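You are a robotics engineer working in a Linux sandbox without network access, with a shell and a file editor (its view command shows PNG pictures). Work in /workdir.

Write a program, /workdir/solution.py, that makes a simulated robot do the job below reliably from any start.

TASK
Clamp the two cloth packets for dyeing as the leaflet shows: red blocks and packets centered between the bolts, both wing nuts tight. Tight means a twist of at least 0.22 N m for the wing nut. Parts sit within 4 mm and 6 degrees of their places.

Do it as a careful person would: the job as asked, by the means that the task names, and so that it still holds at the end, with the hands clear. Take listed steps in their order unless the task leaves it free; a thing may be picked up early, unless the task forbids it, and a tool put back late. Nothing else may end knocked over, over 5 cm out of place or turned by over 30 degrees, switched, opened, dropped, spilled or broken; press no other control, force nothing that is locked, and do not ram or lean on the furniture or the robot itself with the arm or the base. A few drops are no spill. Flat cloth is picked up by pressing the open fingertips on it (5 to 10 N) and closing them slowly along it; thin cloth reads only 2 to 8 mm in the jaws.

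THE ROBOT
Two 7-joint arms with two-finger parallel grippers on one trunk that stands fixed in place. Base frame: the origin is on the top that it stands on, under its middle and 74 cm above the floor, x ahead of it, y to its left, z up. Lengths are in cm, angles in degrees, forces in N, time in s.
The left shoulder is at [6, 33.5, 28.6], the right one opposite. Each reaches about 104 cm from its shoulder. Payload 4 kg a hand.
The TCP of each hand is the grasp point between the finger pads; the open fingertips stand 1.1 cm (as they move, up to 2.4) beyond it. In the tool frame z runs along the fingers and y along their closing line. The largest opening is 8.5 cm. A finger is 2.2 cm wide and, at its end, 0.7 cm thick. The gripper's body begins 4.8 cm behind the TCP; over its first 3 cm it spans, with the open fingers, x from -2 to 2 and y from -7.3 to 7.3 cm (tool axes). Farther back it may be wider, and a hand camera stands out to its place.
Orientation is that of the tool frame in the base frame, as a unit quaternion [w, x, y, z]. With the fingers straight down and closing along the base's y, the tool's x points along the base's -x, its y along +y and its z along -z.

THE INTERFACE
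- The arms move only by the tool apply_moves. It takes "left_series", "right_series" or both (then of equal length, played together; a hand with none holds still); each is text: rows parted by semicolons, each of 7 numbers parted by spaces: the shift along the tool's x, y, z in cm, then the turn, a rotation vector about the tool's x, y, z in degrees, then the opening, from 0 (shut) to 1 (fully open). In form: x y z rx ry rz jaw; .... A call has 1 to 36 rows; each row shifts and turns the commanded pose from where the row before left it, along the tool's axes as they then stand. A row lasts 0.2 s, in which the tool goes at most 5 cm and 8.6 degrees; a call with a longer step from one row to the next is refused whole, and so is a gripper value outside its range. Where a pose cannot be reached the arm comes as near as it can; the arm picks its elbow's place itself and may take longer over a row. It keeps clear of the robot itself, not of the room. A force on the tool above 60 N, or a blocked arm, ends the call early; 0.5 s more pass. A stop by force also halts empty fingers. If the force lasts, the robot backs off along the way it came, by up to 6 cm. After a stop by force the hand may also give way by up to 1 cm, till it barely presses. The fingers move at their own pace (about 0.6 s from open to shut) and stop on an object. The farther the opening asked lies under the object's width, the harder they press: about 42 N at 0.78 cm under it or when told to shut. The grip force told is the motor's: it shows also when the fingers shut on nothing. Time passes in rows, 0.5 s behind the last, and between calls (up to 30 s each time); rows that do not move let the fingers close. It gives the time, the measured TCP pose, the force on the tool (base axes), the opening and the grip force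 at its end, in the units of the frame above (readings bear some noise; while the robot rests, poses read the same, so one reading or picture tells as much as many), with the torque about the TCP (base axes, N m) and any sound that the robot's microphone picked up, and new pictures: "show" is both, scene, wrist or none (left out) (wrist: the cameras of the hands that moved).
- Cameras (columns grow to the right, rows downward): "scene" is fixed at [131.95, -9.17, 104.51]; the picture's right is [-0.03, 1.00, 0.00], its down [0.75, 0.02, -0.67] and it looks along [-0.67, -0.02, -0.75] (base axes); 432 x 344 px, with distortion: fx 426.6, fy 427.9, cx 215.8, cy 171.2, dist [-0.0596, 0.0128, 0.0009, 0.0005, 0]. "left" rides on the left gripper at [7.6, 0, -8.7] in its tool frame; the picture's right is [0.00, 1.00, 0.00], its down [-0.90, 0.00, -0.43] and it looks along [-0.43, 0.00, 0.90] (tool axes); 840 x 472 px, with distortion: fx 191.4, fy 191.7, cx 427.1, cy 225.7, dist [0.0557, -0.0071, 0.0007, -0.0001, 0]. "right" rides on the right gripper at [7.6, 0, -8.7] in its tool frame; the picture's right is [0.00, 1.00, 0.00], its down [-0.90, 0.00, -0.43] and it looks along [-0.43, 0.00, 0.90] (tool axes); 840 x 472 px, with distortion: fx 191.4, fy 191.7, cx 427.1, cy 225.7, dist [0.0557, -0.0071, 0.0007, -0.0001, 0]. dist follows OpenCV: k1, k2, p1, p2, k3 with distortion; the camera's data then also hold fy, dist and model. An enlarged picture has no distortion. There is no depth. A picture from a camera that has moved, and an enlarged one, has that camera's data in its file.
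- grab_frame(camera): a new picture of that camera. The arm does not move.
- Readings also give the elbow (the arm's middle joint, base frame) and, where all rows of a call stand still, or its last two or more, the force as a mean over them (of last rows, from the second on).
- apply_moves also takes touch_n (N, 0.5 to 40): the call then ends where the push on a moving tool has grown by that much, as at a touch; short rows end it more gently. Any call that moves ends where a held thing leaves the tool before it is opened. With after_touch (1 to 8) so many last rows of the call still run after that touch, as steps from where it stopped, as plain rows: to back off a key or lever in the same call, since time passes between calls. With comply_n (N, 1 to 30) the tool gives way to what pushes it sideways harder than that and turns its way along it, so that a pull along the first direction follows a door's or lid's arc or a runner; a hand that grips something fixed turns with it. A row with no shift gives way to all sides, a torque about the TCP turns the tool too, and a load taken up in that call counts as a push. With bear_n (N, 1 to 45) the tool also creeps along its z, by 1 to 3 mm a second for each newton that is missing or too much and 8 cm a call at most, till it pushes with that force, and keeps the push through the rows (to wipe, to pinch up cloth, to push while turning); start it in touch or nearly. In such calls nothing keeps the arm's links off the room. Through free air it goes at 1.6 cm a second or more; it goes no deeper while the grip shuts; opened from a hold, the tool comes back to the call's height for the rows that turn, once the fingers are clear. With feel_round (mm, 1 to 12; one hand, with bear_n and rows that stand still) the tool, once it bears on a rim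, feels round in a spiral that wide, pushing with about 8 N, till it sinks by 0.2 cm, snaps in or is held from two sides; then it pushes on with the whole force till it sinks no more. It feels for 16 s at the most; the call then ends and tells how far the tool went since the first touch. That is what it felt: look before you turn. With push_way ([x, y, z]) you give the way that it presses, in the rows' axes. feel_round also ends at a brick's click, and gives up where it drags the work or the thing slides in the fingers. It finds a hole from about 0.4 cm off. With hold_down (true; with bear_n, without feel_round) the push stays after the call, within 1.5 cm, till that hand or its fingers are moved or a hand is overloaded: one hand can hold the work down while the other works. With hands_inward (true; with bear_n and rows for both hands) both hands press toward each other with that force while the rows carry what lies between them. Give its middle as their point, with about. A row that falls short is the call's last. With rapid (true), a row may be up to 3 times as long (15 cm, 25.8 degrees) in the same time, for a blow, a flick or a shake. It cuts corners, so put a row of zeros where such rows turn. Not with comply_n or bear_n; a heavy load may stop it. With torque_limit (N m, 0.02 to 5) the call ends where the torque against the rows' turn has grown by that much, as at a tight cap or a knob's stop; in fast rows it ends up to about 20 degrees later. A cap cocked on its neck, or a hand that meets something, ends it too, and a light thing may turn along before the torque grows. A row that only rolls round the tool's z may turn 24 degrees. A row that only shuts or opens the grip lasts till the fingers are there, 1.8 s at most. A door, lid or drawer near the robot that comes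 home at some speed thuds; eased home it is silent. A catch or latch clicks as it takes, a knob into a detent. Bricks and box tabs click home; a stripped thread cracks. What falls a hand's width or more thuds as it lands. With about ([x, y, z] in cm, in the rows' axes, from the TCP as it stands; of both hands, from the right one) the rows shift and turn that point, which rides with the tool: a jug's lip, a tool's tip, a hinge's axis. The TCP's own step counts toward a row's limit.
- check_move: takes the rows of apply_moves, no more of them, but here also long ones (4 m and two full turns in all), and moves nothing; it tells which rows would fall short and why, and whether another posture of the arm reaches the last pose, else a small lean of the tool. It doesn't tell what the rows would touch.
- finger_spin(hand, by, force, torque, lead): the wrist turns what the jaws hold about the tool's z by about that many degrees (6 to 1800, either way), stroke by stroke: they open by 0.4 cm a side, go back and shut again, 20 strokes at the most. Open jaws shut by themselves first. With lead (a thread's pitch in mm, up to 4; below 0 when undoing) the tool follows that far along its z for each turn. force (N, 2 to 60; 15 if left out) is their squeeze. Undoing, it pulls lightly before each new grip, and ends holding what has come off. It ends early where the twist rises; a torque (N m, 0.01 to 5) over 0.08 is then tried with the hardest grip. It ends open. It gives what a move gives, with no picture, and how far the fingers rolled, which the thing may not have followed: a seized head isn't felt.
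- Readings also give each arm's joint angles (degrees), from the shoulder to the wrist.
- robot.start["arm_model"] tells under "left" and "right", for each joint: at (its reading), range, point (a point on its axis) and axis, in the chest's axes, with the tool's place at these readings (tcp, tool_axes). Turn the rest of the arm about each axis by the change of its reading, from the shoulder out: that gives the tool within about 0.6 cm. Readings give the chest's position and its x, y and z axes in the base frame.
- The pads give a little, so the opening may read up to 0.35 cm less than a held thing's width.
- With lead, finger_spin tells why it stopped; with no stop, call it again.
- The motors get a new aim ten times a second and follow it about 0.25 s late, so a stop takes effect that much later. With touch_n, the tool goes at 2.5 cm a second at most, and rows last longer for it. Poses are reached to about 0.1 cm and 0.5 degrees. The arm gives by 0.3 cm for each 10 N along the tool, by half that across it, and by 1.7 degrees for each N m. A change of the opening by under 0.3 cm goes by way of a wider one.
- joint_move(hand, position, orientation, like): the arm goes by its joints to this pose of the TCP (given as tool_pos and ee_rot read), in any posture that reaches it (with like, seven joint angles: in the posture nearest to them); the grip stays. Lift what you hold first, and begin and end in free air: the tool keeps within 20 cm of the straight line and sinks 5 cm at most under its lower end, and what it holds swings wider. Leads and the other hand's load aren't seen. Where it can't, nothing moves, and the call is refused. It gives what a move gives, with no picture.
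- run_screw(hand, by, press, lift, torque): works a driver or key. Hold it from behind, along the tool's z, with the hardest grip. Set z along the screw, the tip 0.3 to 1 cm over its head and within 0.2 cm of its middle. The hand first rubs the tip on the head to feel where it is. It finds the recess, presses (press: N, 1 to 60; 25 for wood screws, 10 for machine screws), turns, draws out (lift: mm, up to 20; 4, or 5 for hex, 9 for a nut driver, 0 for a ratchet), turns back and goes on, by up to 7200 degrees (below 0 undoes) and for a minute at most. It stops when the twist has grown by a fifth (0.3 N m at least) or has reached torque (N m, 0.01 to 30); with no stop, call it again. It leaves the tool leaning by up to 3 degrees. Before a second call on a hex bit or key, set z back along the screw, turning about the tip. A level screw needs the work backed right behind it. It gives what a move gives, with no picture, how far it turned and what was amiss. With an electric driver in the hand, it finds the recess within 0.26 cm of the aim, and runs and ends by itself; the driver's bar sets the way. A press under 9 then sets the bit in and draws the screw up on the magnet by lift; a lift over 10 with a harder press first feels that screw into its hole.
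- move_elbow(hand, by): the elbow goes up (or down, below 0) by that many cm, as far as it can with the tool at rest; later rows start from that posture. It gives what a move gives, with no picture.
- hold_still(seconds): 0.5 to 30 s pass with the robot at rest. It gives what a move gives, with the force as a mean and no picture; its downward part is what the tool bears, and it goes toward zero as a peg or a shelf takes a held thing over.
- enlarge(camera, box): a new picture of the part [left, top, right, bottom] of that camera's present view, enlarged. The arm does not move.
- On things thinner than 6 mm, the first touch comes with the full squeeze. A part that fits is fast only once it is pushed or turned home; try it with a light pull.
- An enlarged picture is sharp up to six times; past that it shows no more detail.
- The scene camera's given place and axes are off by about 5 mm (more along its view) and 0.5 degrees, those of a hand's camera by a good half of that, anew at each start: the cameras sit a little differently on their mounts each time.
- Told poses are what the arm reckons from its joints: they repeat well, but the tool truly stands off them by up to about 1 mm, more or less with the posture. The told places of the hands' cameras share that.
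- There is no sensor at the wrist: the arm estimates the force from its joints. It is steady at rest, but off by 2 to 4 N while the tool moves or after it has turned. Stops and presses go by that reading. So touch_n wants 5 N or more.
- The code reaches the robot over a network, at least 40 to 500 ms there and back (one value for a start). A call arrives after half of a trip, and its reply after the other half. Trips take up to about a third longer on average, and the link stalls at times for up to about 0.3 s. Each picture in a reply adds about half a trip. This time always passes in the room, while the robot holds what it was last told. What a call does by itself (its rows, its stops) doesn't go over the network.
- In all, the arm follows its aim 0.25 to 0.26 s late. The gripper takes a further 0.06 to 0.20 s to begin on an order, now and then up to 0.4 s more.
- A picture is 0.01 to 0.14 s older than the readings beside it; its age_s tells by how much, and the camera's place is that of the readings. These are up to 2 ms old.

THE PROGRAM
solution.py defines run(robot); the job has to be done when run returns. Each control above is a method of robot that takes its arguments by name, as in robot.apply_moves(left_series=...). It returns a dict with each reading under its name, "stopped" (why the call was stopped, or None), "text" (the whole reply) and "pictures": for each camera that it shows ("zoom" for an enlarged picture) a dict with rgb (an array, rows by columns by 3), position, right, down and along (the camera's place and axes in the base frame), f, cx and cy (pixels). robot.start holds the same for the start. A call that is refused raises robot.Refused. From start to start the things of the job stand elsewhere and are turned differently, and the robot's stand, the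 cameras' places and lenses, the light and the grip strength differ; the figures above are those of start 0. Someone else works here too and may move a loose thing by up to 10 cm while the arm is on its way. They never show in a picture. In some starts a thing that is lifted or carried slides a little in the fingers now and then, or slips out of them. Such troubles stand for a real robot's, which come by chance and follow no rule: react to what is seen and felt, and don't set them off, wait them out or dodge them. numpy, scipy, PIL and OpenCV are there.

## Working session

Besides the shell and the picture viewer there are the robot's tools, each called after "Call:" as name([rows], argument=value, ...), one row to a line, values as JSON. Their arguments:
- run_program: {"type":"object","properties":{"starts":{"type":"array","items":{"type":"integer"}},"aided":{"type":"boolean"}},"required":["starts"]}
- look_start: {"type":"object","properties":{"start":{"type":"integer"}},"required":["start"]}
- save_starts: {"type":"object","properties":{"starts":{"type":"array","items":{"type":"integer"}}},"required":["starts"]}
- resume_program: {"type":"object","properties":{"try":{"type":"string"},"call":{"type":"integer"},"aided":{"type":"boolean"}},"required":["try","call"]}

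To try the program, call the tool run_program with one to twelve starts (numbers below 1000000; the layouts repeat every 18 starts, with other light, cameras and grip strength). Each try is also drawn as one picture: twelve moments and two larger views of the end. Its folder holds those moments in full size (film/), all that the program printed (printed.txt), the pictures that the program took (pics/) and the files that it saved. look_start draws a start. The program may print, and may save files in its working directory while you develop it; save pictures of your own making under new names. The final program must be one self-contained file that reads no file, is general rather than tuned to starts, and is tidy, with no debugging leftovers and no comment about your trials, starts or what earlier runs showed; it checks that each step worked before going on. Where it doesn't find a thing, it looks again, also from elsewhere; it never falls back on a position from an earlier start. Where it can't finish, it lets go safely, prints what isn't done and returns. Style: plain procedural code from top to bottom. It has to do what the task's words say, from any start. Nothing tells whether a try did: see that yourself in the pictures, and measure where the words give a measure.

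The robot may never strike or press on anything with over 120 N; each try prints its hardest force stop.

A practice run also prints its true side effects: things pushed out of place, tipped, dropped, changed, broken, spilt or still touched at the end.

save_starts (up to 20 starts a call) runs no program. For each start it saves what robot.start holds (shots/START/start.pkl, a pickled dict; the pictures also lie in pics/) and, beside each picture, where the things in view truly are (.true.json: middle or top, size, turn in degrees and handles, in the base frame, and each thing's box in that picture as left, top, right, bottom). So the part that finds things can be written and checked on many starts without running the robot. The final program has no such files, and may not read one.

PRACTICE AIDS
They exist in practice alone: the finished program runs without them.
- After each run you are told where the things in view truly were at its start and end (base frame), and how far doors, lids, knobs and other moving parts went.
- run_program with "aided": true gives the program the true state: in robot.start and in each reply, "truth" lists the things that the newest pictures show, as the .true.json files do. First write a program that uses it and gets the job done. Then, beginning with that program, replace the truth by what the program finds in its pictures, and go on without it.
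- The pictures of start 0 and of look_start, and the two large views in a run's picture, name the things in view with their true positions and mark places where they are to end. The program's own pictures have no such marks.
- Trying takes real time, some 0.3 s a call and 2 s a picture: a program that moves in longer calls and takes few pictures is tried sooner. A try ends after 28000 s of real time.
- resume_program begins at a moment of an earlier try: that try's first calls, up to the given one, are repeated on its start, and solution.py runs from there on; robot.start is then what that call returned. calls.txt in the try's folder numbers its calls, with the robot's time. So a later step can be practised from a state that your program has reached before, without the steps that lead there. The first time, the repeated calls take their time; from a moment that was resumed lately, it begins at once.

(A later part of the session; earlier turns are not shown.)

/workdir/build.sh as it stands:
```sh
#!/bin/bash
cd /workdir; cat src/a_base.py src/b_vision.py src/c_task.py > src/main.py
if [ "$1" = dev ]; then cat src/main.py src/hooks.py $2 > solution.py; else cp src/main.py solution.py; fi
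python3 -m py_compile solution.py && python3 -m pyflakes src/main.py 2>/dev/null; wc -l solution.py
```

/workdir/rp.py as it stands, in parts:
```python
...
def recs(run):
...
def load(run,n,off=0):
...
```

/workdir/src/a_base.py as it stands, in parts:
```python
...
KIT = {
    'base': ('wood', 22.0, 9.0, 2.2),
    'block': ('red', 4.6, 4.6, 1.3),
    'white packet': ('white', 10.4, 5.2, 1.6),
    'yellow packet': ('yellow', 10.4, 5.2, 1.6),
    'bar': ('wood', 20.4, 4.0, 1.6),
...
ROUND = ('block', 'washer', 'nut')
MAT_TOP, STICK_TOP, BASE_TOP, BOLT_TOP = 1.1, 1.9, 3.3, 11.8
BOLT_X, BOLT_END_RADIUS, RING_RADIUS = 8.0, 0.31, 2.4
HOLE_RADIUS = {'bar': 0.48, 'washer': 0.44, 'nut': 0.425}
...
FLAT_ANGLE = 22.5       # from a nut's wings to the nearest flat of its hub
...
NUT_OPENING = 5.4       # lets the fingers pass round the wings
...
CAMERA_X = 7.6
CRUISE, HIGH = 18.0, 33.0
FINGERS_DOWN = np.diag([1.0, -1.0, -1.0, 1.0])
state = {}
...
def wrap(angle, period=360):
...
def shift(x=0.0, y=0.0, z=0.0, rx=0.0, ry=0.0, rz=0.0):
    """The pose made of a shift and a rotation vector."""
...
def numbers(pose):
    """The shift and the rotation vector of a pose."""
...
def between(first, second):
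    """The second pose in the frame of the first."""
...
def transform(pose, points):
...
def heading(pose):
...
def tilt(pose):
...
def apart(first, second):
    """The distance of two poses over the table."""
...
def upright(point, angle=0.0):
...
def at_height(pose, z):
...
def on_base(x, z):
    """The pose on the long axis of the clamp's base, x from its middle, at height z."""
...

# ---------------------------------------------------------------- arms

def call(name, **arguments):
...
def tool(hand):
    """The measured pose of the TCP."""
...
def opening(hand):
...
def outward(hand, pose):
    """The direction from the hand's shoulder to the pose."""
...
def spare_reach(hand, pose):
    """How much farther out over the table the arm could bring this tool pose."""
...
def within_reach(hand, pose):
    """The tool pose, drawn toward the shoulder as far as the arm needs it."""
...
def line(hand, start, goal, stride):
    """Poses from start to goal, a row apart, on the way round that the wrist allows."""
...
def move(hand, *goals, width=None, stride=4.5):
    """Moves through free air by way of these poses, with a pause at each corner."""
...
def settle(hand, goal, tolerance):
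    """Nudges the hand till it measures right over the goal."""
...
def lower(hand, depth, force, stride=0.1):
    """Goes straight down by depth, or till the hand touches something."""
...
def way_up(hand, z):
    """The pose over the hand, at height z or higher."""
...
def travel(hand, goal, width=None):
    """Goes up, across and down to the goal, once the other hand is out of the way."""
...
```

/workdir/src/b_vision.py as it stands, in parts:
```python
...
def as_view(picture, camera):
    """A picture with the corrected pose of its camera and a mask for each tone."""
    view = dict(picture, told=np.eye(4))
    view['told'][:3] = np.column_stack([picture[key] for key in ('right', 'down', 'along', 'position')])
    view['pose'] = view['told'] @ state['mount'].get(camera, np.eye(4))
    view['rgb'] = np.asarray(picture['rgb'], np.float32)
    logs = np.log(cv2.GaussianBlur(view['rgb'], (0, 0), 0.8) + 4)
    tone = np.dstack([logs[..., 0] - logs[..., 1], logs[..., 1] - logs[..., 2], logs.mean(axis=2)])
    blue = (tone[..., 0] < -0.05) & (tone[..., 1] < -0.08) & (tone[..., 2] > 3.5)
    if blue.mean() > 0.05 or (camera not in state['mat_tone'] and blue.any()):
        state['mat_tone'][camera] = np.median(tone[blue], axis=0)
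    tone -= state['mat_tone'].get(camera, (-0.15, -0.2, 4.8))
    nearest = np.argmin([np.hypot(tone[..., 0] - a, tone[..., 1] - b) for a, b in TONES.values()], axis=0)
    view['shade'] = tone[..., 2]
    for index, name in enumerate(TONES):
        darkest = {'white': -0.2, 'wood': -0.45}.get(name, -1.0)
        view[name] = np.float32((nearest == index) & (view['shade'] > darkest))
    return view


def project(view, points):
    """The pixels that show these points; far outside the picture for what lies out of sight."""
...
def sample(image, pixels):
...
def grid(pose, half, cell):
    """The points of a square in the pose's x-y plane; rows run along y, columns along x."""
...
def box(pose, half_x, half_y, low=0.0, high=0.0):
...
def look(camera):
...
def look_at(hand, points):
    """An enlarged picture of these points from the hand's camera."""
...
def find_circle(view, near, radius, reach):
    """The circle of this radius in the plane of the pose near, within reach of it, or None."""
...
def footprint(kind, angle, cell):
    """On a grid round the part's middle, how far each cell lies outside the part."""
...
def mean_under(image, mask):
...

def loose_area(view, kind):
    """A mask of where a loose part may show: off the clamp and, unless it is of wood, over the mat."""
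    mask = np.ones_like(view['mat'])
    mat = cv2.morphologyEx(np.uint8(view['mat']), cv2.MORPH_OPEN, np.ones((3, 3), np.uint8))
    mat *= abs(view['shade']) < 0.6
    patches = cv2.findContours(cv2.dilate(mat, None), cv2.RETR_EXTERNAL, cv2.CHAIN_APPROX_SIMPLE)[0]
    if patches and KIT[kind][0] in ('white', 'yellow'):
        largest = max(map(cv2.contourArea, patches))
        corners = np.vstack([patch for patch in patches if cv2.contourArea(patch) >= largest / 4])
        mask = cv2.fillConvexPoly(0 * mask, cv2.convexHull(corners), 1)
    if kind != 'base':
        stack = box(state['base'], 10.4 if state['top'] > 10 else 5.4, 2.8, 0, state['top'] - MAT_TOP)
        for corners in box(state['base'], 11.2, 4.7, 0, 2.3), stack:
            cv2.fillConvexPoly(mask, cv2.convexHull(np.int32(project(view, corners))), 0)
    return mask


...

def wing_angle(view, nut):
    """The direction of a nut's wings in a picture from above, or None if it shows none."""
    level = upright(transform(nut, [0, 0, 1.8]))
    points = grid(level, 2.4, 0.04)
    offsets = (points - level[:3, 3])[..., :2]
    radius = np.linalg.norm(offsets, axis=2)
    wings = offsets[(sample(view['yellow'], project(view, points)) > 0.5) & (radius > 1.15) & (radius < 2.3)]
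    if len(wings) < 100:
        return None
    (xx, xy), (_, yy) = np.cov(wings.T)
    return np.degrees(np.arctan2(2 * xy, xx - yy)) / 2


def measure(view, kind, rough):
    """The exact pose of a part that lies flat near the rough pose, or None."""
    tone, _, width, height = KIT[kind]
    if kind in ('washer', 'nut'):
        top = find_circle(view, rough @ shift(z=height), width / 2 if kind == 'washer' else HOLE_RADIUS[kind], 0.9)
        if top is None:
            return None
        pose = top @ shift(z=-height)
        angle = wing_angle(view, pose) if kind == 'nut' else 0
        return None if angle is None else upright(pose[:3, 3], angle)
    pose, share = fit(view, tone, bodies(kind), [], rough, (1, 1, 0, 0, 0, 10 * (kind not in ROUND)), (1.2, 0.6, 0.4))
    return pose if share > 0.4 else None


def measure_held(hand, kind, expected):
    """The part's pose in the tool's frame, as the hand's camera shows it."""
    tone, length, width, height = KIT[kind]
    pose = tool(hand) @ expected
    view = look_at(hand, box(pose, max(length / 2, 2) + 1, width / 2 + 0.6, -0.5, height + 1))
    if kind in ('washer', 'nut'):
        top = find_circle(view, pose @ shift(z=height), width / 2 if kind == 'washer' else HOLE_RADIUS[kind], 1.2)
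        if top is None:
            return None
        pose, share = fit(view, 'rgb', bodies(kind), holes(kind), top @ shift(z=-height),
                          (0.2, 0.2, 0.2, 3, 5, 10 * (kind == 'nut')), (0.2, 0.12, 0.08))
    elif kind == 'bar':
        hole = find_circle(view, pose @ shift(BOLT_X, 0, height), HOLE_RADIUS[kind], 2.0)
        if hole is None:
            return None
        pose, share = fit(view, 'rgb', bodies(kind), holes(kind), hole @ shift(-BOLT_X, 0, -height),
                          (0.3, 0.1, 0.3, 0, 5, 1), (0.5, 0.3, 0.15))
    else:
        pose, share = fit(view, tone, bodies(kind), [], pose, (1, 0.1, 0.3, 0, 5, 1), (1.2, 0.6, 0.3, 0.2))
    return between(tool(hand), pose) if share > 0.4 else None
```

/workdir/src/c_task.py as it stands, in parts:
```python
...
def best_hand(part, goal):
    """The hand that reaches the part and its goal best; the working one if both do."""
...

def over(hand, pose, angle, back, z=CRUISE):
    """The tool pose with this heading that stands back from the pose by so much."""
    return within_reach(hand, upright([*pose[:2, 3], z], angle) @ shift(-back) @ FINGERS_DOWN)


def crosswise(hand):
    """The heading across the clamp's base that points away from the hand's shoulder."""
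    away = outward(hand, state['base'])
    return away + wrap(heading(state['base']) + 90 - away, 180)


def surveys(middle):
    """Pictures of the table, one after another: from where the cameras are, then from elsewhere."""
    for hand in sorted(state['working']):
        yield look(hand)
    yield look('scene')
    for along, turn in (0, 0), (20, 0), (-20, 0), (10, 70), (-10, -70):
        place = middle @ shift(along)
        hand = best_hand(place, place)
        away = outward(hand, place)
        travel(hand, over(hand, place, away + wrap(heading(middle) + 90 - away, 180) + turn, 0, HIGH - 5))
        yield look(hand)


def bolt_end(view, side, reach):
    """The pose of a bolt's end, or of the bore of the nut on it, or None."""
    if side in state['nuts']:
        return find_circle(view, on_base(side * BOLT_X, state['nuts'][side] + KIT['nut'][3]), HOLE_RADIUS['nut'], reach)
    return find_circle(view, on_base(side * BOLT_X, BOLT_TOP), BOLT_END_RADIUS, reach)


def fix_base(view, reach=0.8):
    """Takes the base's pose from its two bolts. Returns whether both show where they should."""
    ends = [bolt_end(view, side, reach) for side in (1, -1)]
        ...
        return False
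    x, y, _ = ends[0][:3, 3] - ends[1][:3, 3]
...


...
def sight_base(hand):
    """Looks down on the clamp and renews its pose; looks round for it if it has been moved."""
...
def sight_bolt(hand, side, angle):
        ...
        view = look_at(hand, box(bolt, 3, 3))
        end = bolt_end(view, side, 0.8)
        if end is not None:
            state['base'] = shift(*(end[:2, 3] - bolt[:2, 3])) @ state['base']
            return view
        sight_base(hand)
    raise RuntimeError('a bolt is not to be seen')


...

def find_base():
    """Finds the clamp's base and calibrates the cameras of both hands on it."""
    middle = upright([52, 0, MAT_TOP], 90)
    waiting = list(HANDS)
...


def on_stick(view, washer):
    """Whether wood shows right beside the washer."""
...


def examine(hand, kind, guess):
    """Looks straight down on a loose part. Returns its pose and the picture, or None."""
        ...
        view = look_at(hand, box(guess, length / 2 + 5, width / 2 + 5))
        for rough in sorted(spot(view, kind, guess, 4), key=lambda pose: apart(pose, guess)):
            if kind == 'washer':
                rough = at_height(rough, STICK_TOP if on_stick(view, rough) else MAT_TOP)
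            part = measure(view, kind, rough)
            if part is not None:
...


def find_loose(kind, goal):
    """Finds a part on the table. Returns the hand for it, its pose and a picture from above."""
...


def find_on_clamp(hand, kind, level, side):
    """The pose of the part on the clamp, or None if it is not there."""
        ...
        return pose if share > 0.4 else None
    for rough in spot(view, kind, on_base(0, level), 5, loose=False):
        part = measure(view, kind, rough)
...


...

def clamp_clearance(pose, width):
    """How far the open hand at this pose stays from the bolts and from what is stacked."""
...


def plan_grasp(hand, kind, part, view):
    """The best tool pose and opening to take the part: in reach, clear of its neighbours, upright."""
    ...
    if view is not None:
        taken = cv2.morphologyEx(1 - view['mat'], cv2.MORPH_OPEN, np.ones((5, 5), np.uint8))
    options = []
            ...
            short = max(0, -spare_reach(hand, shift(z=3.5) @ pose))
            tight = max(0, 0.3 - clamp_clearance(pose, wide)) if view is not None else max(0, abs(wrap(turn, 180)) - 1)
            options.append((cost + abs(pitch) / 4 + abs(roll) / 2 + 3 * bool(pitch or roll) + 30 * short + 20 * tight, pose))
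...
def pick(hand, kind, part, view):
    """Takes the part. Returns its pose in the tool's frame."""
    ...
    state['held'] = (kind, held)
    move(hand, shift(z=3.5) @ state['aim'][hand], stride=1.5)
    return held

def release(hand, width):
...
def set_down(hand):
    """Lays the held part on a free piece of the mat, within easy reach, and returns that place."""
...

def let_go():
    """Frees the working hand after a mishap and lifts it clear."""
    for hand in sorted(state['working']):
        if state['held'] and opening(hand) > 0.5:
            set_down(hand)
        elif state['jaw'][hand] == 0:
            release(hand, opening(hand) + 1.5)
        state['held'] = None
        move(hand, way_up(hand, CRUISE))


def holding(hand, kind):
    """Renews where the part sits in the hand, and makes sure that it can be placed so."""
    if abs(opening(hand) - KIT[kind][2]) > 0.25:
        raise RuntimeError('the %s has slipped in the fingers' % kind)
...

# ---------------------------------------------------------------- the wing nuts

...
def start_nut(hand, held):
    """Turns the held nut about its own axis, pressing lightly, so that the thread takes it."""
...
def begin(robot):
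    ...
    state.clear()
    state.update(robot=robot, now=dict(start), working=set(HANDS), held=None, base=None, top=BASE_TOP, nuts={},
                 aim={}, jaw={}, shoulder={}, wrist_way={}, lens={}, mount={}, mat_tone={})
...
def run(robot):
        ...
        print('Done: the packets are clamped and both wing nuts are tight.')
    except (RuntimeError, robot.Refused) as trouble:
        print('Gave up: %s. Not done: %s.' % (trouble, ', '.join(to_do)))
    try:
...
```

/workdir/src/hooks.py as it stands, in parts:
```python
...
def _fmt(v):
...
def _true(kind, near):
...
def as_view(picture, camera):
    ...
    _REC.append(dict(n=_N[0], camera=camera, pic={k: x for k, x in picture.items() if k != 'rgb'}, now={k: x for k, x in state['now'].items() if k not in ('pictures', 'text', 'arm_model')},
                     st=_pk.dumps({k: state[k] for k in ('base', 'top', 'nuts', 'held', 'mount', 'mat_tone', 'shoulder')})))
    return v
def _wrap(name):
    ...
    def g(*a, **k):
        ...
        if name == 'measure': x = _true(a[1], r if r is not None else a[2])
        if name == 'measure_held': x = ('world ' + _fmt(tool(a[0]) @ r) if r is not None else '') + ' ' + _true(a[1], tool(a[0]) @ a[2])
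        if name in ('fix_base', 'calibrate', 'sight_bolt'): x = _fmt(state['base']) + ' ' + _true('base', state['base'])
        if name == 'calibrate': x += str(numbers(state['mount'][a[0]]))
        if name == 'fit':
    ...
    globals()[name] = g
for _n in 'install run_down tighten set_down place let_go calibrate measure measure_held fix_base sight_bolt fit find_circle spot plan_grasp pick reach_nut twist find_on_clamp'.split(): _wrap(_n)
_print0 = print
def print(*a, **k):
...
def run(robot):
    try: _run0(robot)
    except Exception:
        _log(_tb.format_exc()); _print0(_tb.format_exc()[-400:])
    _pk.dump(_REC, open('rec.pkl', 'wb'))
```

View /workdir/view/a.png

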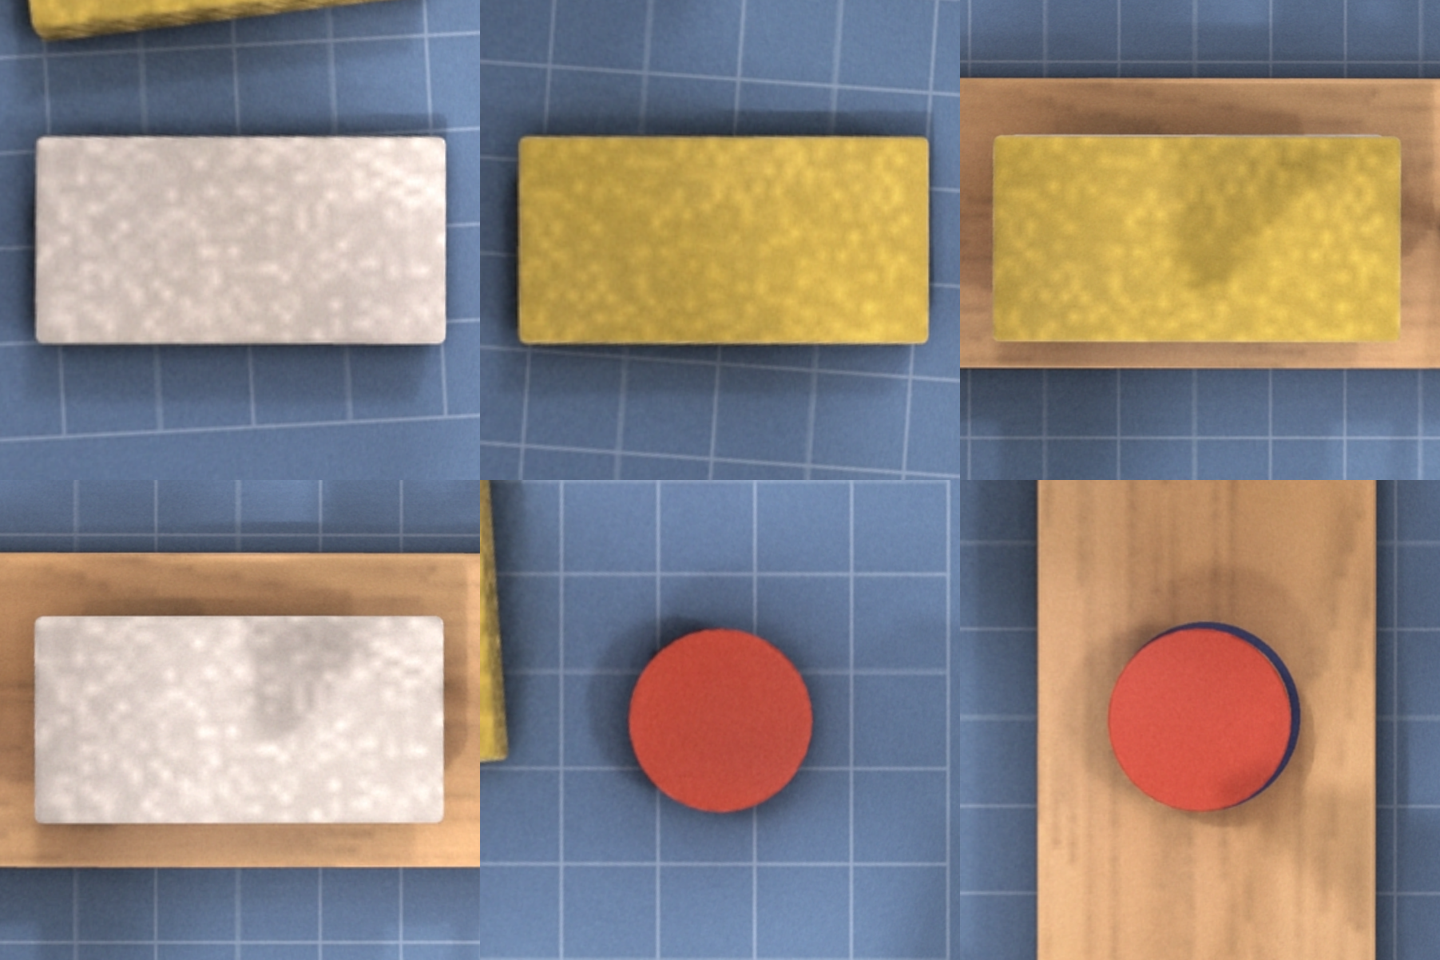

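```bash
cd /workdir && python3 - <<'E'
def sub(s,a,b):
    assert s.count(a)==1,(s.count(a),a);return s.replace(a,b)
def cut(s,a,b,new):
    i=s.index(a);j=s.index(b,i);return s[:i]+new+s[j:]
s=open('src/a_base.py').read()
s=sub(s,"('red', 4.6, 4.6, 1.3)","('red', 4.55, 4.55, 1.3)").replace("10.4, 5.2, 1.6","10.2, 5.15, 1.6")
s=sub(s,"MAT_TOP, STICK_TOP","MAT_HALF = np.array([43.0, 16.5])\nMAT_TOP, STICK_TOP")
s=sub(s,"""# ---------------------------------------------------------------- arms
""",'''def off_mat(points):
    """How far the points lie outside the mat; below 0 on it."""
    return (abs(transform(np.linalg.inv(state['mat']), points)[..., :2]) - MAT_HALF).max(axis=-1)


# ---------------------------------------------------------------- arms
''')
open('src/a_base.py','w').write(s)

s=open('src/b_vision.py').read()
s=sub(s,"darkest = {'white': -0.2, 'wood': -0.45}.get(name, -1.0)","darkest = {'white': -0.2, 'wood': -0.7, 'red': -1.4}.get(name, -1.0)")
s=sub(s,"    view['shade'] = tone[..., 2]\n","").replace("view['shade'] > darkest","tone[..., 2] > darkest")
s=cut(s,"def loose_area(","def wing_angle(",'''def off_clamp(view):
    """A mask of the pixels in which the clamp, as far as it is built, does not show."""
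    mask = np.ones_like(view['mat'])
    stack = box(state['base'], 10.4 if state['top'] > 10 else 5.4, 2.8, 0, state['top'] - MAT_TOP)
    for corners in box(state['base'], 11.2, 4.7, 0, 2.3), stack:
        cv2.fillConvexPoly(mask, cv2.convexHull(np.int32(project(view, corners))), 0)
    return mask


def spot(view, kind, near, half, loose=False):
    """Rough poses of a part that lies at the height of near and within half of it, the best first.

    A loose part is sought off the clamp, on the mat or close by it.
    """
    tone, length, width, height = KIT[kind]
    cell, gap, weight, least = (0.1, 0.5, 2.0, 0.3) if length < 3 else (0.25, 0.4, 1.0, 0.4 if kind == 'base' else 0.55)
    points = grid(upright(near[:3, 3] + [0, 0, height / 2]), half + length / 2 + 2, cell)
    pixels = project(view, points)
    own, mat = sample(view[tone] * off_clamp(view) if loose else view[tone], pixels), sample(view['mat'], pixels)
    if loose:
        own *= off_mat(points) < (-0.3 if tone == 'white' else 9)
    angles = [0] if kind in ROUND else np.arange(0, 180, 5)
    scores = []
    for angle in angles:
        outside = footprint(kind, angle, cell)
        body = (outside < 0) & (outside > (-0.7 if kind == 'washer' else -width))
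        rim = (outside > gap) & (outside < gap + 1.2)
        score = mean_under(own, body) - weight * mean_under(own, rim)
        if kind in ('base', 'bar') or (loose and tone == 'white'):
            score *= np.minimum(1, 3 * mean_under(mat, rim))
        scores.append(score)
    best, turn = np.max(scores, axis=0), np.argmax(scores, axis=0)
    best[np.abs(points - near[:3, 3])[..., :2].max(axis=2) > half] = 0
    poses = []
    while len(poses) < 3 and best.max() > least:
        index = np.unravel_index(best.argmax(), best.shape)
        poses.append(upright([*points[index][:2], near[2, 3]], angles[turn[index]]))
        best[np.linalg.norm(points - points[index], axis=2) < max(2.2, 0.7 * length)] = 0
    return poses


''')
s=cut(s,"def measure_held(","    if kind in ('washer', 'nut'):\n        top = find_circle(view, pose @",'''def measure_held(view, kind, pose):
    """The exact pose of a part that the fingers hold near this pose, or None."""
    tone, _, width, height = KIT[kind]
''')
s=sub(s,"(1, 0.1, 0.3, 0, 5, 1), (1.2, 0.6, 0.3, 0.2))","(1, 0.1, 0.1, 0, 3, 1), (1.2, 0.6, 0.4))")
s=sub(s,"    return between(tool(hand), pose) if share > 0.4 else None","    return pose if share > 0.4 else None")
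open('src/b_vision.py','w').write(s)

s=open('src/c_task.py').read()
s=cut(s,"def over(","def crosswise(",'''def over(hand, pose, angle, back, z=CRUISE):
    """The tool pose with this heading that stands back from the pose, but not behind the mat."""
    frame = upright([*pose[:2, 3], z], angle) @ shift(-back)
    if state['mat'] is not None:
        behind = max(0.0, between(state['mat'], frame)[1, 3] - MAT_HALF[1])
        frame = shift(*-behind * state['mat'][:3, 1]) @ frame
    return within_reach(hand, frame @ FINGERS_DOWN)


''')
s=cut(s,"def surveys(","def bolt_end(",'''def overviews(middle):
    """Pictures of the table from high over several places."""
    for along, turn in (0, 0), (20, 0), (-20, 0), (10, 70), (-10, -70):
        place = middle @ shift(along)
        hand = best_hand(place, place)
        away = outward(hand, place)
        travel(hand, over(hand, place, away + wrap(heading(middle) + 90 - away, 180) + turn, 0, HIGH - 4))
        yield look(hand)


def surveys(middle):
    """Pictures of the table, one after another: from where the cameras are, then from elsewhere."""
    for camera in sorted(state['working']) + ['scene']:
        yield look(camera)
    yield from overviews(middle)


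''')
s=cut(s,"def fix_base(","def fix_base(",'''def fix_bolt(view, side):
    """Shifts the base's pose to where one bolt shows. Returns whether it does."""
    end = bolt_end(view, side, 0.8)
    if end is not None:
        state['base'] = shift(*(end - on_base(side * BOLT_X, 0))[:2, 3]) @ state['base']
    return end is not None


''')
s=sub(s,"""        end = bolt_end(view, side, 0.8)
        if end is not None:
            state['base'] = shift(*(end[:2, 3] - bolt[:2, 3])) @ state['base']
            return view
""","""        if fix_bolt(view, side):
            return view
""")
s=sub(s,"def on_stick(",'''def find_mat():
    """Finds the mat's middle and axes, with y toward the robot, where the leaflet stands."""
    points = grid(upright(state['base'][:3, 3]), 60, 0.4)
    for view in overviews(state['base']):
        mask = cv2.morphologyEx(np.uint8(sample(view['mat'], project(view, points)) > 0.5), cv2.MORPH_OPEN, np.ones((4, 4)))
        count, labels, sizes, _ = cv2.connectedComponentsWithStats(mask)
        patches = [index for index in range(1, count) if sizes[index, -1] > sizes[1:, -1].max() / 4]
        if patches:
            middle, sides, angle = cv2.minAreaRect(np.float32(points[np.isin(labels, patches)][:, :2]))
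            if np.abs(np.sort(sides)[::-1] - 2 * MAT_HALF).max() < 5:
                mat = upright([*middle, MAT_TOP], angle + 90 * (sides[0] < sides[1]))
                state['mat'] = mat @ shift(rz=180 * (mat[:2, 1] @ middle > 0))
                return
    raise RuntimeError('the mat is not to be found')


def on_stick(''')
s=sub(s,"""        for rough in sorted(spot(view, kind, guess, 4), key=lambda pose: apart(pose, guess)):
            if kind == 'washer':
                rough = at_height(rough, STICK_TOP if on_stick(view, rough) else MAT_TOP)
""","""        for rough in sorted(spot(view, kind, guess, 4, loose=True), key=lambda pose: apart(pose, guess)):
            rough = at_height(rough, MAT_TOP if off_mat(rough[:3, 3]) < 1 else 0)
            if kind == 'washer' and on_stick(view, rough):
                rough = at_height(rough, STICK_TOP)
""")
s=cut(s,"def find_loose(","def find_on_clamp(",'''def find_loose(kind, goal, guess):
    """Finds a part on the table. Returns the hand for it, its pose and a picture from above."""
    guesses = (rough for view in surveys(state['mat']) for rough in spot(view, kind, state['mat'], 48, loose=True)[:2])
    for rough in itertools.chain([] if guess is None else [guess], guesses):
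        hand = best_hand(rough, goal)
        found = examine(hand, kind, rough)
        if found:
            return (hand, *found)
    raise LookupError('no %s is to be found' % kind)


''')
s=sub(s,"""        end = bolt_end(view, side, 0.8)
        if kind == 'washer' and end is not None:
            state['base'] = shift(*(end[:2, 3] - bolt[:2, 3])) @ state['base']
""","""        if kind == 'washer':
            fix_bolt(view, side)
""")
s=sub(s,"5, loose=False)","5)")
s=cut(s,"def clamp_clearance(","def plan_grasp(",'''def clearance(pose, width):
    """How far the hand at this pose, with what it holds, stays from the clamp and the leaflet."""
    balls = [(0, side * y, z, radius) for side in (-1, 1) for y, z, radius in
             ((width / 2 + 0.6, -0.5, 1.2), (width / 2 + 1.3, -3.2, 1.8), (4.7, -8, 2.1))]
    balls += [(0, 0, -8.5, 3.8), (CAMERA_X, 0, -10, 3.0), (0, 0, -18, 4.6)]
    if state['held']:
        kind, held = state['held']
        underside = itertools.product(np.linspace(-0.5, 0.5, 15) * KIT[kind][1], (-width / 2, 0, width / 2), [0])
        balls += [(*point, 0) for point in transform(held, list(underside))]
    middles, radii = transform(pose, np.array(balls)[:, :3]), np.array(balls)[:, 3]
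    x, y, z = transform(np.linalg.inv(at_height(state['base'], 0)), middles).T
    blocks = [(abs(x) - 11, abs(y) - 4.5, z - BASE_TOP),
              (abs(x) - (10.2 if state['top'] > 10 else 5.2), abs(y) - 2.6, z - state['top']),
              (abs(abs(x) - BOLT_X) - 0.4, abs(y) - 0.4, z - BOLT_TOP)]
    gaps = [np.linalg.norm(np.maximum(block, 0), axis=0) for block in blocks]
    gaps.append(0.9 * (MAT_HALF[1] + 2.5 - transform(np.linalg.inv(state['mat']), middles)[:, 1]) + 0.43 * z)
    return (np.min(gaps, axis=0) - radii).min()


''')
s=sub(s,"clamp_clearance(pose, wide)","clearance(pose, wide)")
s=sub(s,"        taken = cv2.morphologyEx(1 - view['mat'], cv2.MORPH_OPEN, np.ones((5, 5), np.uint8))",
"        ground = view['mat'] if part[2, 3] else view['white']\n        taken = cv2.morphologyEx(1 - ground, cv2.MORPH_OPEN, np.ones((5, 5)))")
s=sub(s,"    move(hand, shift(z=3.5) @ state['aim'][hand], stride=1.5)\n","    move(hand, within_reach(hand, shift(z=max(2.5, 5 - part[2, 3])) @ state['aim'][hand]), stride=1.5)\n")
s=cut(s,"def holding(","# ---------------------------------------------------------------- the wing nuts",'''def carry(hand, goal, side):
    """Takes the held part low to the clamp's side, and from there no higher than needed to the goal."""
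    def free(poses):
        return list(itertools.takewhile(lambda pose: clearance(pose, opening(hand)) > 0.9, poses))

    corner = state['aim'][hand]
    x, y, _ = between(state['base'], corner)[:3, 3]
    if abs(x) > 12 or abs(y) > 6:
        beside = goal.copy()
        beside[:3, 3] = *transform(state['base'], [side * BOLT_X, np.sign(y) * 10.5, 0])[:2], corner[2, 3]
        corner = ([corner] + free(line(hand, corner, within_reach(hand, beside), 2)))[-1]
    for z in np.arange(max(goal[2, 3], corner[2, 3]), CRUISE + 2):
        raised = [within_reach(hand, at_height(pose, z)) for pose in (corner, goal)]
        way = line(hand, *raised, 1.5)
        if len(free(way)) == len(way):
            break
    move(hand, corner, *raised, goal, stride=3)


def place(hand, kind, level, side):
    """Brings the held part to its place on the clamp and lets go once it rests there."""
    _, length, width, height = KIT[kind]
    away = outward(hand, on_base(side * BOLT_X, level))
    angle = away + wrap(heading(state['base']) - away, 180)
    near = 1 if abs(wrap(angle - heading(state['base']))) < 90 else -1
    aside = shift(y=4 * near * np.sign(between(state['base'], tool(hand))[1, 3]) * (kind == 'bar'))
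    if side:
        angle, near, aside = away + (125 + FLAT_ANGLE) * (kind == 'nut'), side, shift(-4, 1.5 * (kind == 'nut'))
    clear = BOLT_TOP + 1.2 if kind in HOLE_RADIUS else level + 2
    held = state['held'][1]
    carry(hand, within_reach(hand, upright(on_base(side * BOLT_X, clear)[:3, 3], angle) @ aside @ np.linalg.inv(held)), side)

    pose = tool(hand) @ held
    view = look_at(hand, np.vstack([box(pose, max(length / 2, 2) + 0.8, width / 2 + 0.6, -0.5, height + 1),
                                    box(on_base(near * BOLT_X, BOLT_TOP), 1.3, 1.3)]))
    pose = measure_held(view, kind, pose) if abs(opening(hand) - width) < 0.25 else None
    if pose is None:
        raise RuntimeError('the %s has shifted in the fingers' % kind)
    held = between(tool(hand), pose)
    state['held'] = (kind, held)
    if tilt(held) > {'nut': 6, 'washer': 40}.get(kind, 15):
        raise RuntimeError('the %s sits askew in the fingers' % kind)
    if not fix_bolt(view, near):
        raise RuntimeError('the bolt is no longer where it was')
    if tilt(held) < 3 or kind == 'nut':
        held = shift(*held[:3, 3]) @ FINGERS_DOWN @ shift(rz=heading(FINGERS_DOWN @ held))

    target = upright(on_base(side * BOLT_X, clear - 0.6)[:3, 3], angle) @ np.linalg.inv(held)
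    move(hand, shift(z=0.6) @ target, target, stride=2)
    settle(hand, target, 0.05 if kind in HOLE_RADIUS else 0.1)
    lower(hand, (tool(hand) @ held)[2, 3] - level + 0.6, 8 if kind == 'bar' else 6, stride=0.08 if side else 0.12)
    if (tool(hand) @ held)[2, 3] > (BOLT_TOP - 0.2 if kind == 'washer' else level + 0.6):
        raise RuntimeError('the %s does not go down to its place' % kind)
    if kind == 'nut':
        start_nut(hand, held)
    release(hand, NUT_OPENING if kind == 'nut' else width + 1.4)


def install(kind, level, side):
    """Fetches one part and puts it in its place, till a look at the clamp shows it there."""
    carried, guess = False, None
    for _ in range(12):
        try:
            goal, part, view = on_base(side * BOLT_X, level), None, None
            if carried:
                hand = best_hand(goal, goal)
                part = find_on_clamp(hand, kind, level, side)
                goal, carried = on_base(side * BOLT_X, level), False
            if part is None:
                hand, part, view = find_loose(kind, goal, guess)
            elif apart(part, goal) < 0.25 and (kind in ROUND or abs(wrap(heading(part) - heading(goal), 180)) < 3):
                return
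            if kind == 'bar':
                sight_base(hand)
            held = pick(hand, kind, part, view)
            askew = (tilt(held) > 2 and kind != 'washer') or opening(hand) > KIT[kind][2] + 0.2
            if askew or spare_reach(hand, at_height(goal, CRUISE) @ FINGERS_DOWN) < 0:
                guess = set_down(hand)
            else:
                carried, guess = True, None
                place(hand, kind, level, side)
        except (RuntimeError, state['robot'].Refused) as trouble:
            print('Trying again:', trouble)
            guess = let_go()
    raise RuntimeError('the %s could not be put in its place' % kind)


''')
s=cut(s,"def let_go(","def carry(",'''def let_go():
    """Frees the working hand after a mishap and lifts it clear. Returns where it laid a part."""
    laid = None
    for hand in sorted(state['working']):
        if state['held'] and opening(hand) > 0.5:
            laid = set_down(hand)
        elif state['jaw'][hand] == 0:
            release(hand, opening(hand) + 1.5)
        state['held'] = None
        move(hand, way_up(hand, CRUISE))
    return laid


''')
s=sub(s,"held=None, base=None,","held=None, base=None, mat=None,")
s=sub(s,"        find_base()\n","        find_base()\n        find_mat()\n")
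s=sub(s,"    except (RuntimeError, robot.Refused) as trouble:\n        print('Gave up","    except (RuntimeError, LookupError, robot.Refused) as trouble:\n        print('Gave up")
open('src/c_task.py','w').write(s)
s=open('src/hooks.py').read()
s=sub(s,"if name == 'measure_held': x = ('world ' + _fmt(tool(a[0]) @ r) if r is not None else '') + ' ' + _true(a[1], tool(a[0]) @ a[2])","if name == 'measure_held': x = ('d ' + str(numbers(between(a[2], r))) if r is not None else '') + ' ' + _true(a[1], a[2])")
s=s.replace("('base', 'top',","('base', 'mat', 'top',").replace("'fix_base', 'calibrate'","'fix_base', 'fix_bolt', 'calibrate'").replace("fix_base sight_bolt","fix_base fix_bolt find_mat")
s=sub(s,"        if name == 'calibrate': x +=","        if name == 'find_mat': x = _fmt(state['mat'])\n        if name == 'calibrate': x +=")
s=sub(s,"    except Exception:\n","    except Exception:\n")
open('src/hooks.py','w').write(s)
E
./build.sh dev; cat >> t7.py <<'E'
E
cat > t8.py <<'E'
from rp import *
for n,k in ((78,'yellow packet'),(92,'yellow packet'),(61,'white packet'),(43,'block')):
    v=load('016',n);p=tool('right')@state['held'][1];r=measure_held(v,k,p);print(numbers(between(p,r)),fix_bolt(v,1))
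state['mat']=upright([50.5,0,1.1],90)
d,R=recs('016')
for n in [n for n in R if n>128][:12]:
    v=load('016',n)
    if 'dist' in v: print(n,v['cam'],[p[:3,3] for p in spot(v,'block',state['mat'],48,True)])
E
python3 t8.py
```

```text
1196 solution.py
[-0.01  0.11 -0.18 -0.    0.61  0.01] False
[-0.12  0.08 -0.21 -0.    0.36  0.09] False
[-0.03  0.06 -0.06 -0.    0.6  -0.05] False
[ 0.2   0.04 -0.08  0.   -1.   -0.08] False
129 scene [array([30.75,  7.25,  1.1 ])]
131 right [array([30.75,  7.75,  1.1 ])]
133 right [array([30.75,  8.5 ,  1.1 ])]
135 right [array([30.5 ,  7.25,  1.1 ])]
137 right [array([30.5 ,  8.25,  1.1 ])]
139 right [array([30.5,  7. ,  1.1])]
141 right [array([30.5,  7. ,  1.1])]
142 scene [array([30.75,  7.25,  1.1 ])]
144 right [array([30.75,  7.75,  1.1 ])]
146 right [array([30.75,  8.5 ,  1.1 ])]
148 right [array([30.5 ,  7.25,  1.1 ])]
150 right [array([30.5 ,  8.25,  1.1 ])]
```

Call:
run_program(starts=[0,4,5,9], aided=true)

```text
start 0: the program ran to its end; ended at 417 s after 256 calls; force stops 0; side effects: none; picture: runs/017_start0/film.png
truly, at the start (base frame, cm): resist block middle [38.5, -23.0, 1.8], turned 45.0 degrees; cloth packet middle [23.7, -13.8, 1.9], turned 48.0 degrees; cloth packet middle [30.5, -20.9, 1.9], turned -136.0 degrees; resist block middle [32.9, -29.4, 1.8], turned 45.0 degrees; clamp bar middle [57.4, -10.9, 1.9], turned 46.0 degrees; steel washer middle [66.1, 4.6, 2.0], turned 45.0 degrees; steel washer middle [60.5, 10.2, 2.0], turned 45.0 degrees; wing nut middle [71.8, 10.2, 2.2], turned 65.0 degrees; wing nut middle [66.1, 14.5, 2.2], turned -179.0 degrees; clamp leaflet middle [24.6, 17.9, 13.3], turned 42.0 degrees; clamp base middle [43.5, -1.1, 6.4], turned 45.0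 degrees; project board middle [46.3, -3.9, 1.0], turned 45.0 degrees
truly, at the end (base frame, cm): resist block middle [41.7, -3.0, 3.9], turned 90.0 degrees; cloth packet middle [41.6, -3.0, 5.4], turned 46.0 degrees; cloth packet middle [41.8, -3.0, 7.0], turned -134.0 degrees; resist block middle [41.7, -2.9, 8.4], turned 75.0 degrees; clamp bar middle [41.7, -2.9, 9.9], turned 47.0 degrees; steel washer middle [64.2, 3.2, 2.0], turned 46.0 degrees; steel washer middle [60.7, -0.1, 1.2], turned 46.0 degrees; wing nut middle [69.7, 9.0, 2.2], turned 66.0 degrees; wing nut middle [64.0, 13.1, 2.2], turned -178.0 degrees; clamp leaflet middle [24.6, 17.9, 13.3], turned 42.0 degrees; yarn cake middle [47.7, 72.5, 3.0], turned 18.0 degrees
166 Trying again: the bar is no longer where it was
186 Trying again: a move was stopped: stopped in row 3 (right hand): the held thing left the tool; the commanded pose is now the
242 Trying again: a move was stopped: stopped in row 3 (right hand): the arm was blocked; the commanded pose is now the measured
264 Trying again: the fingers did not close well on the washer
278 Trying again: the fingers did not close well on the washer
292 Trying again: the fingers did not close well on the washer
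304 Trying again: the fingers did not close well on the washer
318 Trying again: the fingers did not close well on the washer
337 Trying again: the fingers did not close well on the washer
350 Trying again: the fingers did not close well on the washer
367 Trying again: the fingers did not close well on the washer
379 Trying again: the fingers did not close well on the washer
395 Trying again: the fingers did not close well on the washer
408 Trying again: the fingers did not close well on the washer
411 Gave up: the washer could not be put in its place. Not done: washer, washer, nut, nut, tightening the nuts.

start 4: the program ran to its end; ended at 484 s after 250 calls; force stops 0; side effects: none; picture: runs/017_start4/film.png
truly, at the start (base frame, cm): resist block middle [62.6, -24.4, 1.8], turned 45.0 degrees; cloth packet middle [46.5, -28.0, 1.9], turned 93.0 degrees; cloth packet middle [55.0, -28.0, 1.9], turned 86.0 degrees; resist block middle [64.0, -32.5, 1.8], turned 90.0 degrees; clamp bar middle [72.8, -15.3, 1.6], turned 91.0 degrees; steel washer middle [63.5, 15.0, 2.0], turned 90.0 degrees; steel washer middle [55.5, 15.0, 2.0], turned 90.0 degrees; wing nut middle [63.5, 23.0, 2.2], turned 110.0 degrees; wing nut middle [53.6, 23.3, 2.2], turned 9.0 degrees; clamp leaflet middle [23.2, 1.5, 13.3], turned 98.0 degrees; clamp base middle [51.5, -5.0, 6.4], turned 90.0 degrees; project board middle [55.5, -5.0, 1.0], turned 90.0 degrees
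truly, at the end (base frame, cm): resist block middle [49.1, -6.6, 8.4], turned 123.0 degrees; cloth packet middle [49.3, -6.5, 5.4], turned 93.0 degrees; cloth packet middle [49.1, -6.6, 7.0], turned 93.0 degrees; resist block middle [49.1, -6.6, 3.9], turned -169.0 degrees; clamp bar middle [49.2, -6.6, 9.9], turned 93.0 degrees; steel washer middle [62.5, 3.8, 1.2], turned 79.0 degrees; steel washer middle [43.0, 20.3, 1.2], turned 98.0 degrees; wing nut middle [59.5, 22.0, 2.2], turned 113.0 degrees; wing nut middle [49.7, 21.8, 2.2], turned 13.0 degrees; yellow t-shirt middle [37.7, 52.1, 3.2], its own corners (two of the hem, then the upper outer ends) [[45.6, 52.6, 0.1], [38.4, 51.7, 0.1], [32.7, 61.9, 0.1], [43.2, 44.4, 0.1]], the middle of its top edge [29.3, 54.3, 0.5], 20% lying open
219 Trying again: the bar is no longer where it was
275 Trying again: a move was stopped: stopped in row 3 (right hand): the arm was blocked; the commanded pose is now the measured
300 Trying again: the fingers did not close well on the washer
329 Trying again: the bolt is no longer where it was
356 Trying again: the fingers did not close well on the washer
369 Trying again: the fingers did not close well on the washer
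383 Trying again: the fingers did not close well on the washer
397 Trying again: the fingers did not close well on the washer
412 Trying again: the fingers did not close well on the washer
426 Trying again: the fingers did not close well on the washer
440 Trying again: the fingers did not close well on the washer
460 Trying again: the fingers did not close well on the washer
474 Trying again: the fingers did not close well on the washer
477 Gave up: the washer could not be put in its place. Not done: washer, washer, nut, nut, tightening the nuts.

start 5: the program ran to its end; ended at 455 s after 243 calls; force stops 0; side effects: none; picture: runs/017_start5/film.png
truly, at the start (base frame, cm): resist block middle [76.0, -21.6, 1.8], turned 135.0 degrees; cloth packet middle [66.9, -38.8, 1.9], turned 2.0 degrees; cloth packet middle [72.8, -30.4, 1.9], turned 131.0 degrees; resist block middle [82.4, -27.2, 1.8], turned 135.0 degrees; clamp bar middle [65.7, -11.1, 1.9], turned 119.0 degrees; steel washer middle [48.4, 6.0, 2.0], turned 135.0 degrees; steel washer middle [42.8, 0.4, 2.0], turned 135.0 degrees; wing nut middle [42.7, 9.2, 2.2], turned 84.0 degrees; wing nut middle [37.1, 6.0, 2.2], turned 175.0 degrees; clamp leaflet middle [41.3, -41.6, 13.3], turned 131.0 degrees; clamp base middle [54.1, -16.6, 6.4], turned 135.0 degrees; project board middle [56.9, -13.8, 1.0], turned 135.0 degrees
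truly, at the end (base frame, cm): resist block middle [53.7, -16.6, 4.0], turned 74.0 degrees; cloth packet middle [53.8, -16.4, 5.4], turned -46.0 degrees; cloth packet middle [53.9, -16.5, 7.0], turned 134.0 degrees; resist block middle [53.8, -16.4, 8.4], turned 89.0 degrees; clamp bar middle [53.8, -16.4, 9.9], turned 134.0 degrees; steel washer middle [59.3, -22.2, 10.8], turned 72.0 degrees; steel washer middle [48.2, -10.6, 10.8], turned 120.0 degrees; wing nut middle [48.2, -10.7, 12.0], turned 105.0 degrees; wing nut middle [66.8, -15.4, 2.2], turned 43.0 degrees; clamp leaflet middle [41.3, -41.6, 13.3], turned 131.0 degrees; clamp base middle [53.7, -16.4, 6.4], turned 134.0 degrees
443 Trying again: the fingers did not close well on a nut
449 Trying again: a nut does not show on its bolt
451 Gave up: a nut does not show on its bolt. Not done: nut, tightening the nuts.

start 9: the program ran to its end; ended at 410 s after 231 calls; force stops 0; side effects: none; picture: runs/017_start9/film.png
truly, at the start (base frame, cm): resist block middle [41.1, -20.6, 1.8], turned 45.0 degrees; cloth packet middle [27.2, -10.3, 1.9], turned 48.0 degrees; cloth packet middle [33.2, -16.3, 1.9], turned 41.0 degrees; resist block middle [36.4, -25.8, 1.8], turned 45.0 degrees; clamp bar middle [77.9, 8.6, 1.9], turned -133.0 degrees; steel washer middle [69.7, 8.1, 2.0], turned 45.0 degrees; steel washer middle [64.0, 13.8, 2.0], turned 45.0 degrees; wing nut middle [75.3, 13.8, 2.2], turned 65.0 degrees; wing nut middle [68.9, 17.7, 2.2], turned -154.0 degrees; clamp base middle [47.0, 2.5, 6.4], turned 45.0 degrees; clamp leaflet middle [24.1, 14.6, 13.3], turned 47.0 degrees; project board middle [49.9, -0.4, 1.0], turned 45.0 degrees
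truly, at the end (base frame, cm): resist block middle [45.1, -4.1, 3.9], turned 73.0 degrees; cloth packet middle [45.1, -4.1, 5.4], turned 44.0 degrees; cloth packet middle [45.2, -4.1, 7.0], turned 44.0 degrees; resist block middle [45.0, -4.0, 8.4], turned 74.0 degrees; clamp bar middle [45.4, -3.8, 9.9], turned -137.0 degrees; steel washer middle [67.9, 0.6, 2.0], turned 43.0 degrees; steel washer middle [61.9, 0.2, 1.2], turned 42.0 degrees; wing nut middle [73.8, 6.1, 2.2], turned 63.0 degrees; wing nut middle [67.6, 10.4, 2.2], turned -156.0 degrees; clamp leaflet middle [24.1, 14.6, 13.3], turned 47.0 degrees; yarn cake middle [51.3, 76.0, 3.0], turned 18.0 degrees
239 Trying again: the bolt is no longer where it was
266 Trying again: the fingers did not close well on the washer
280 Trying again: the fingers did not close well on the washer
296 Trying again: the fingers did not close well on the washer
310 Trying again: the fingers did not close well on the washer
323 Trying again: the fingers did not close well on the washer
336 Trying again: the fingers did not close well on the washer
348 Trying again: the fingers did not close well on the washer
361 Trying again: the fingers did not close well on the washer
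374 Trying again: the fingers did not close well on the washer
387 Trying again: the fingers did not close well on the washer
401 Trying again: the fingers did not close well on the washer
404 Gave up: the washer could not be put in its place. Not done: washer, washer, nut, nut, tightening the nuts.
```

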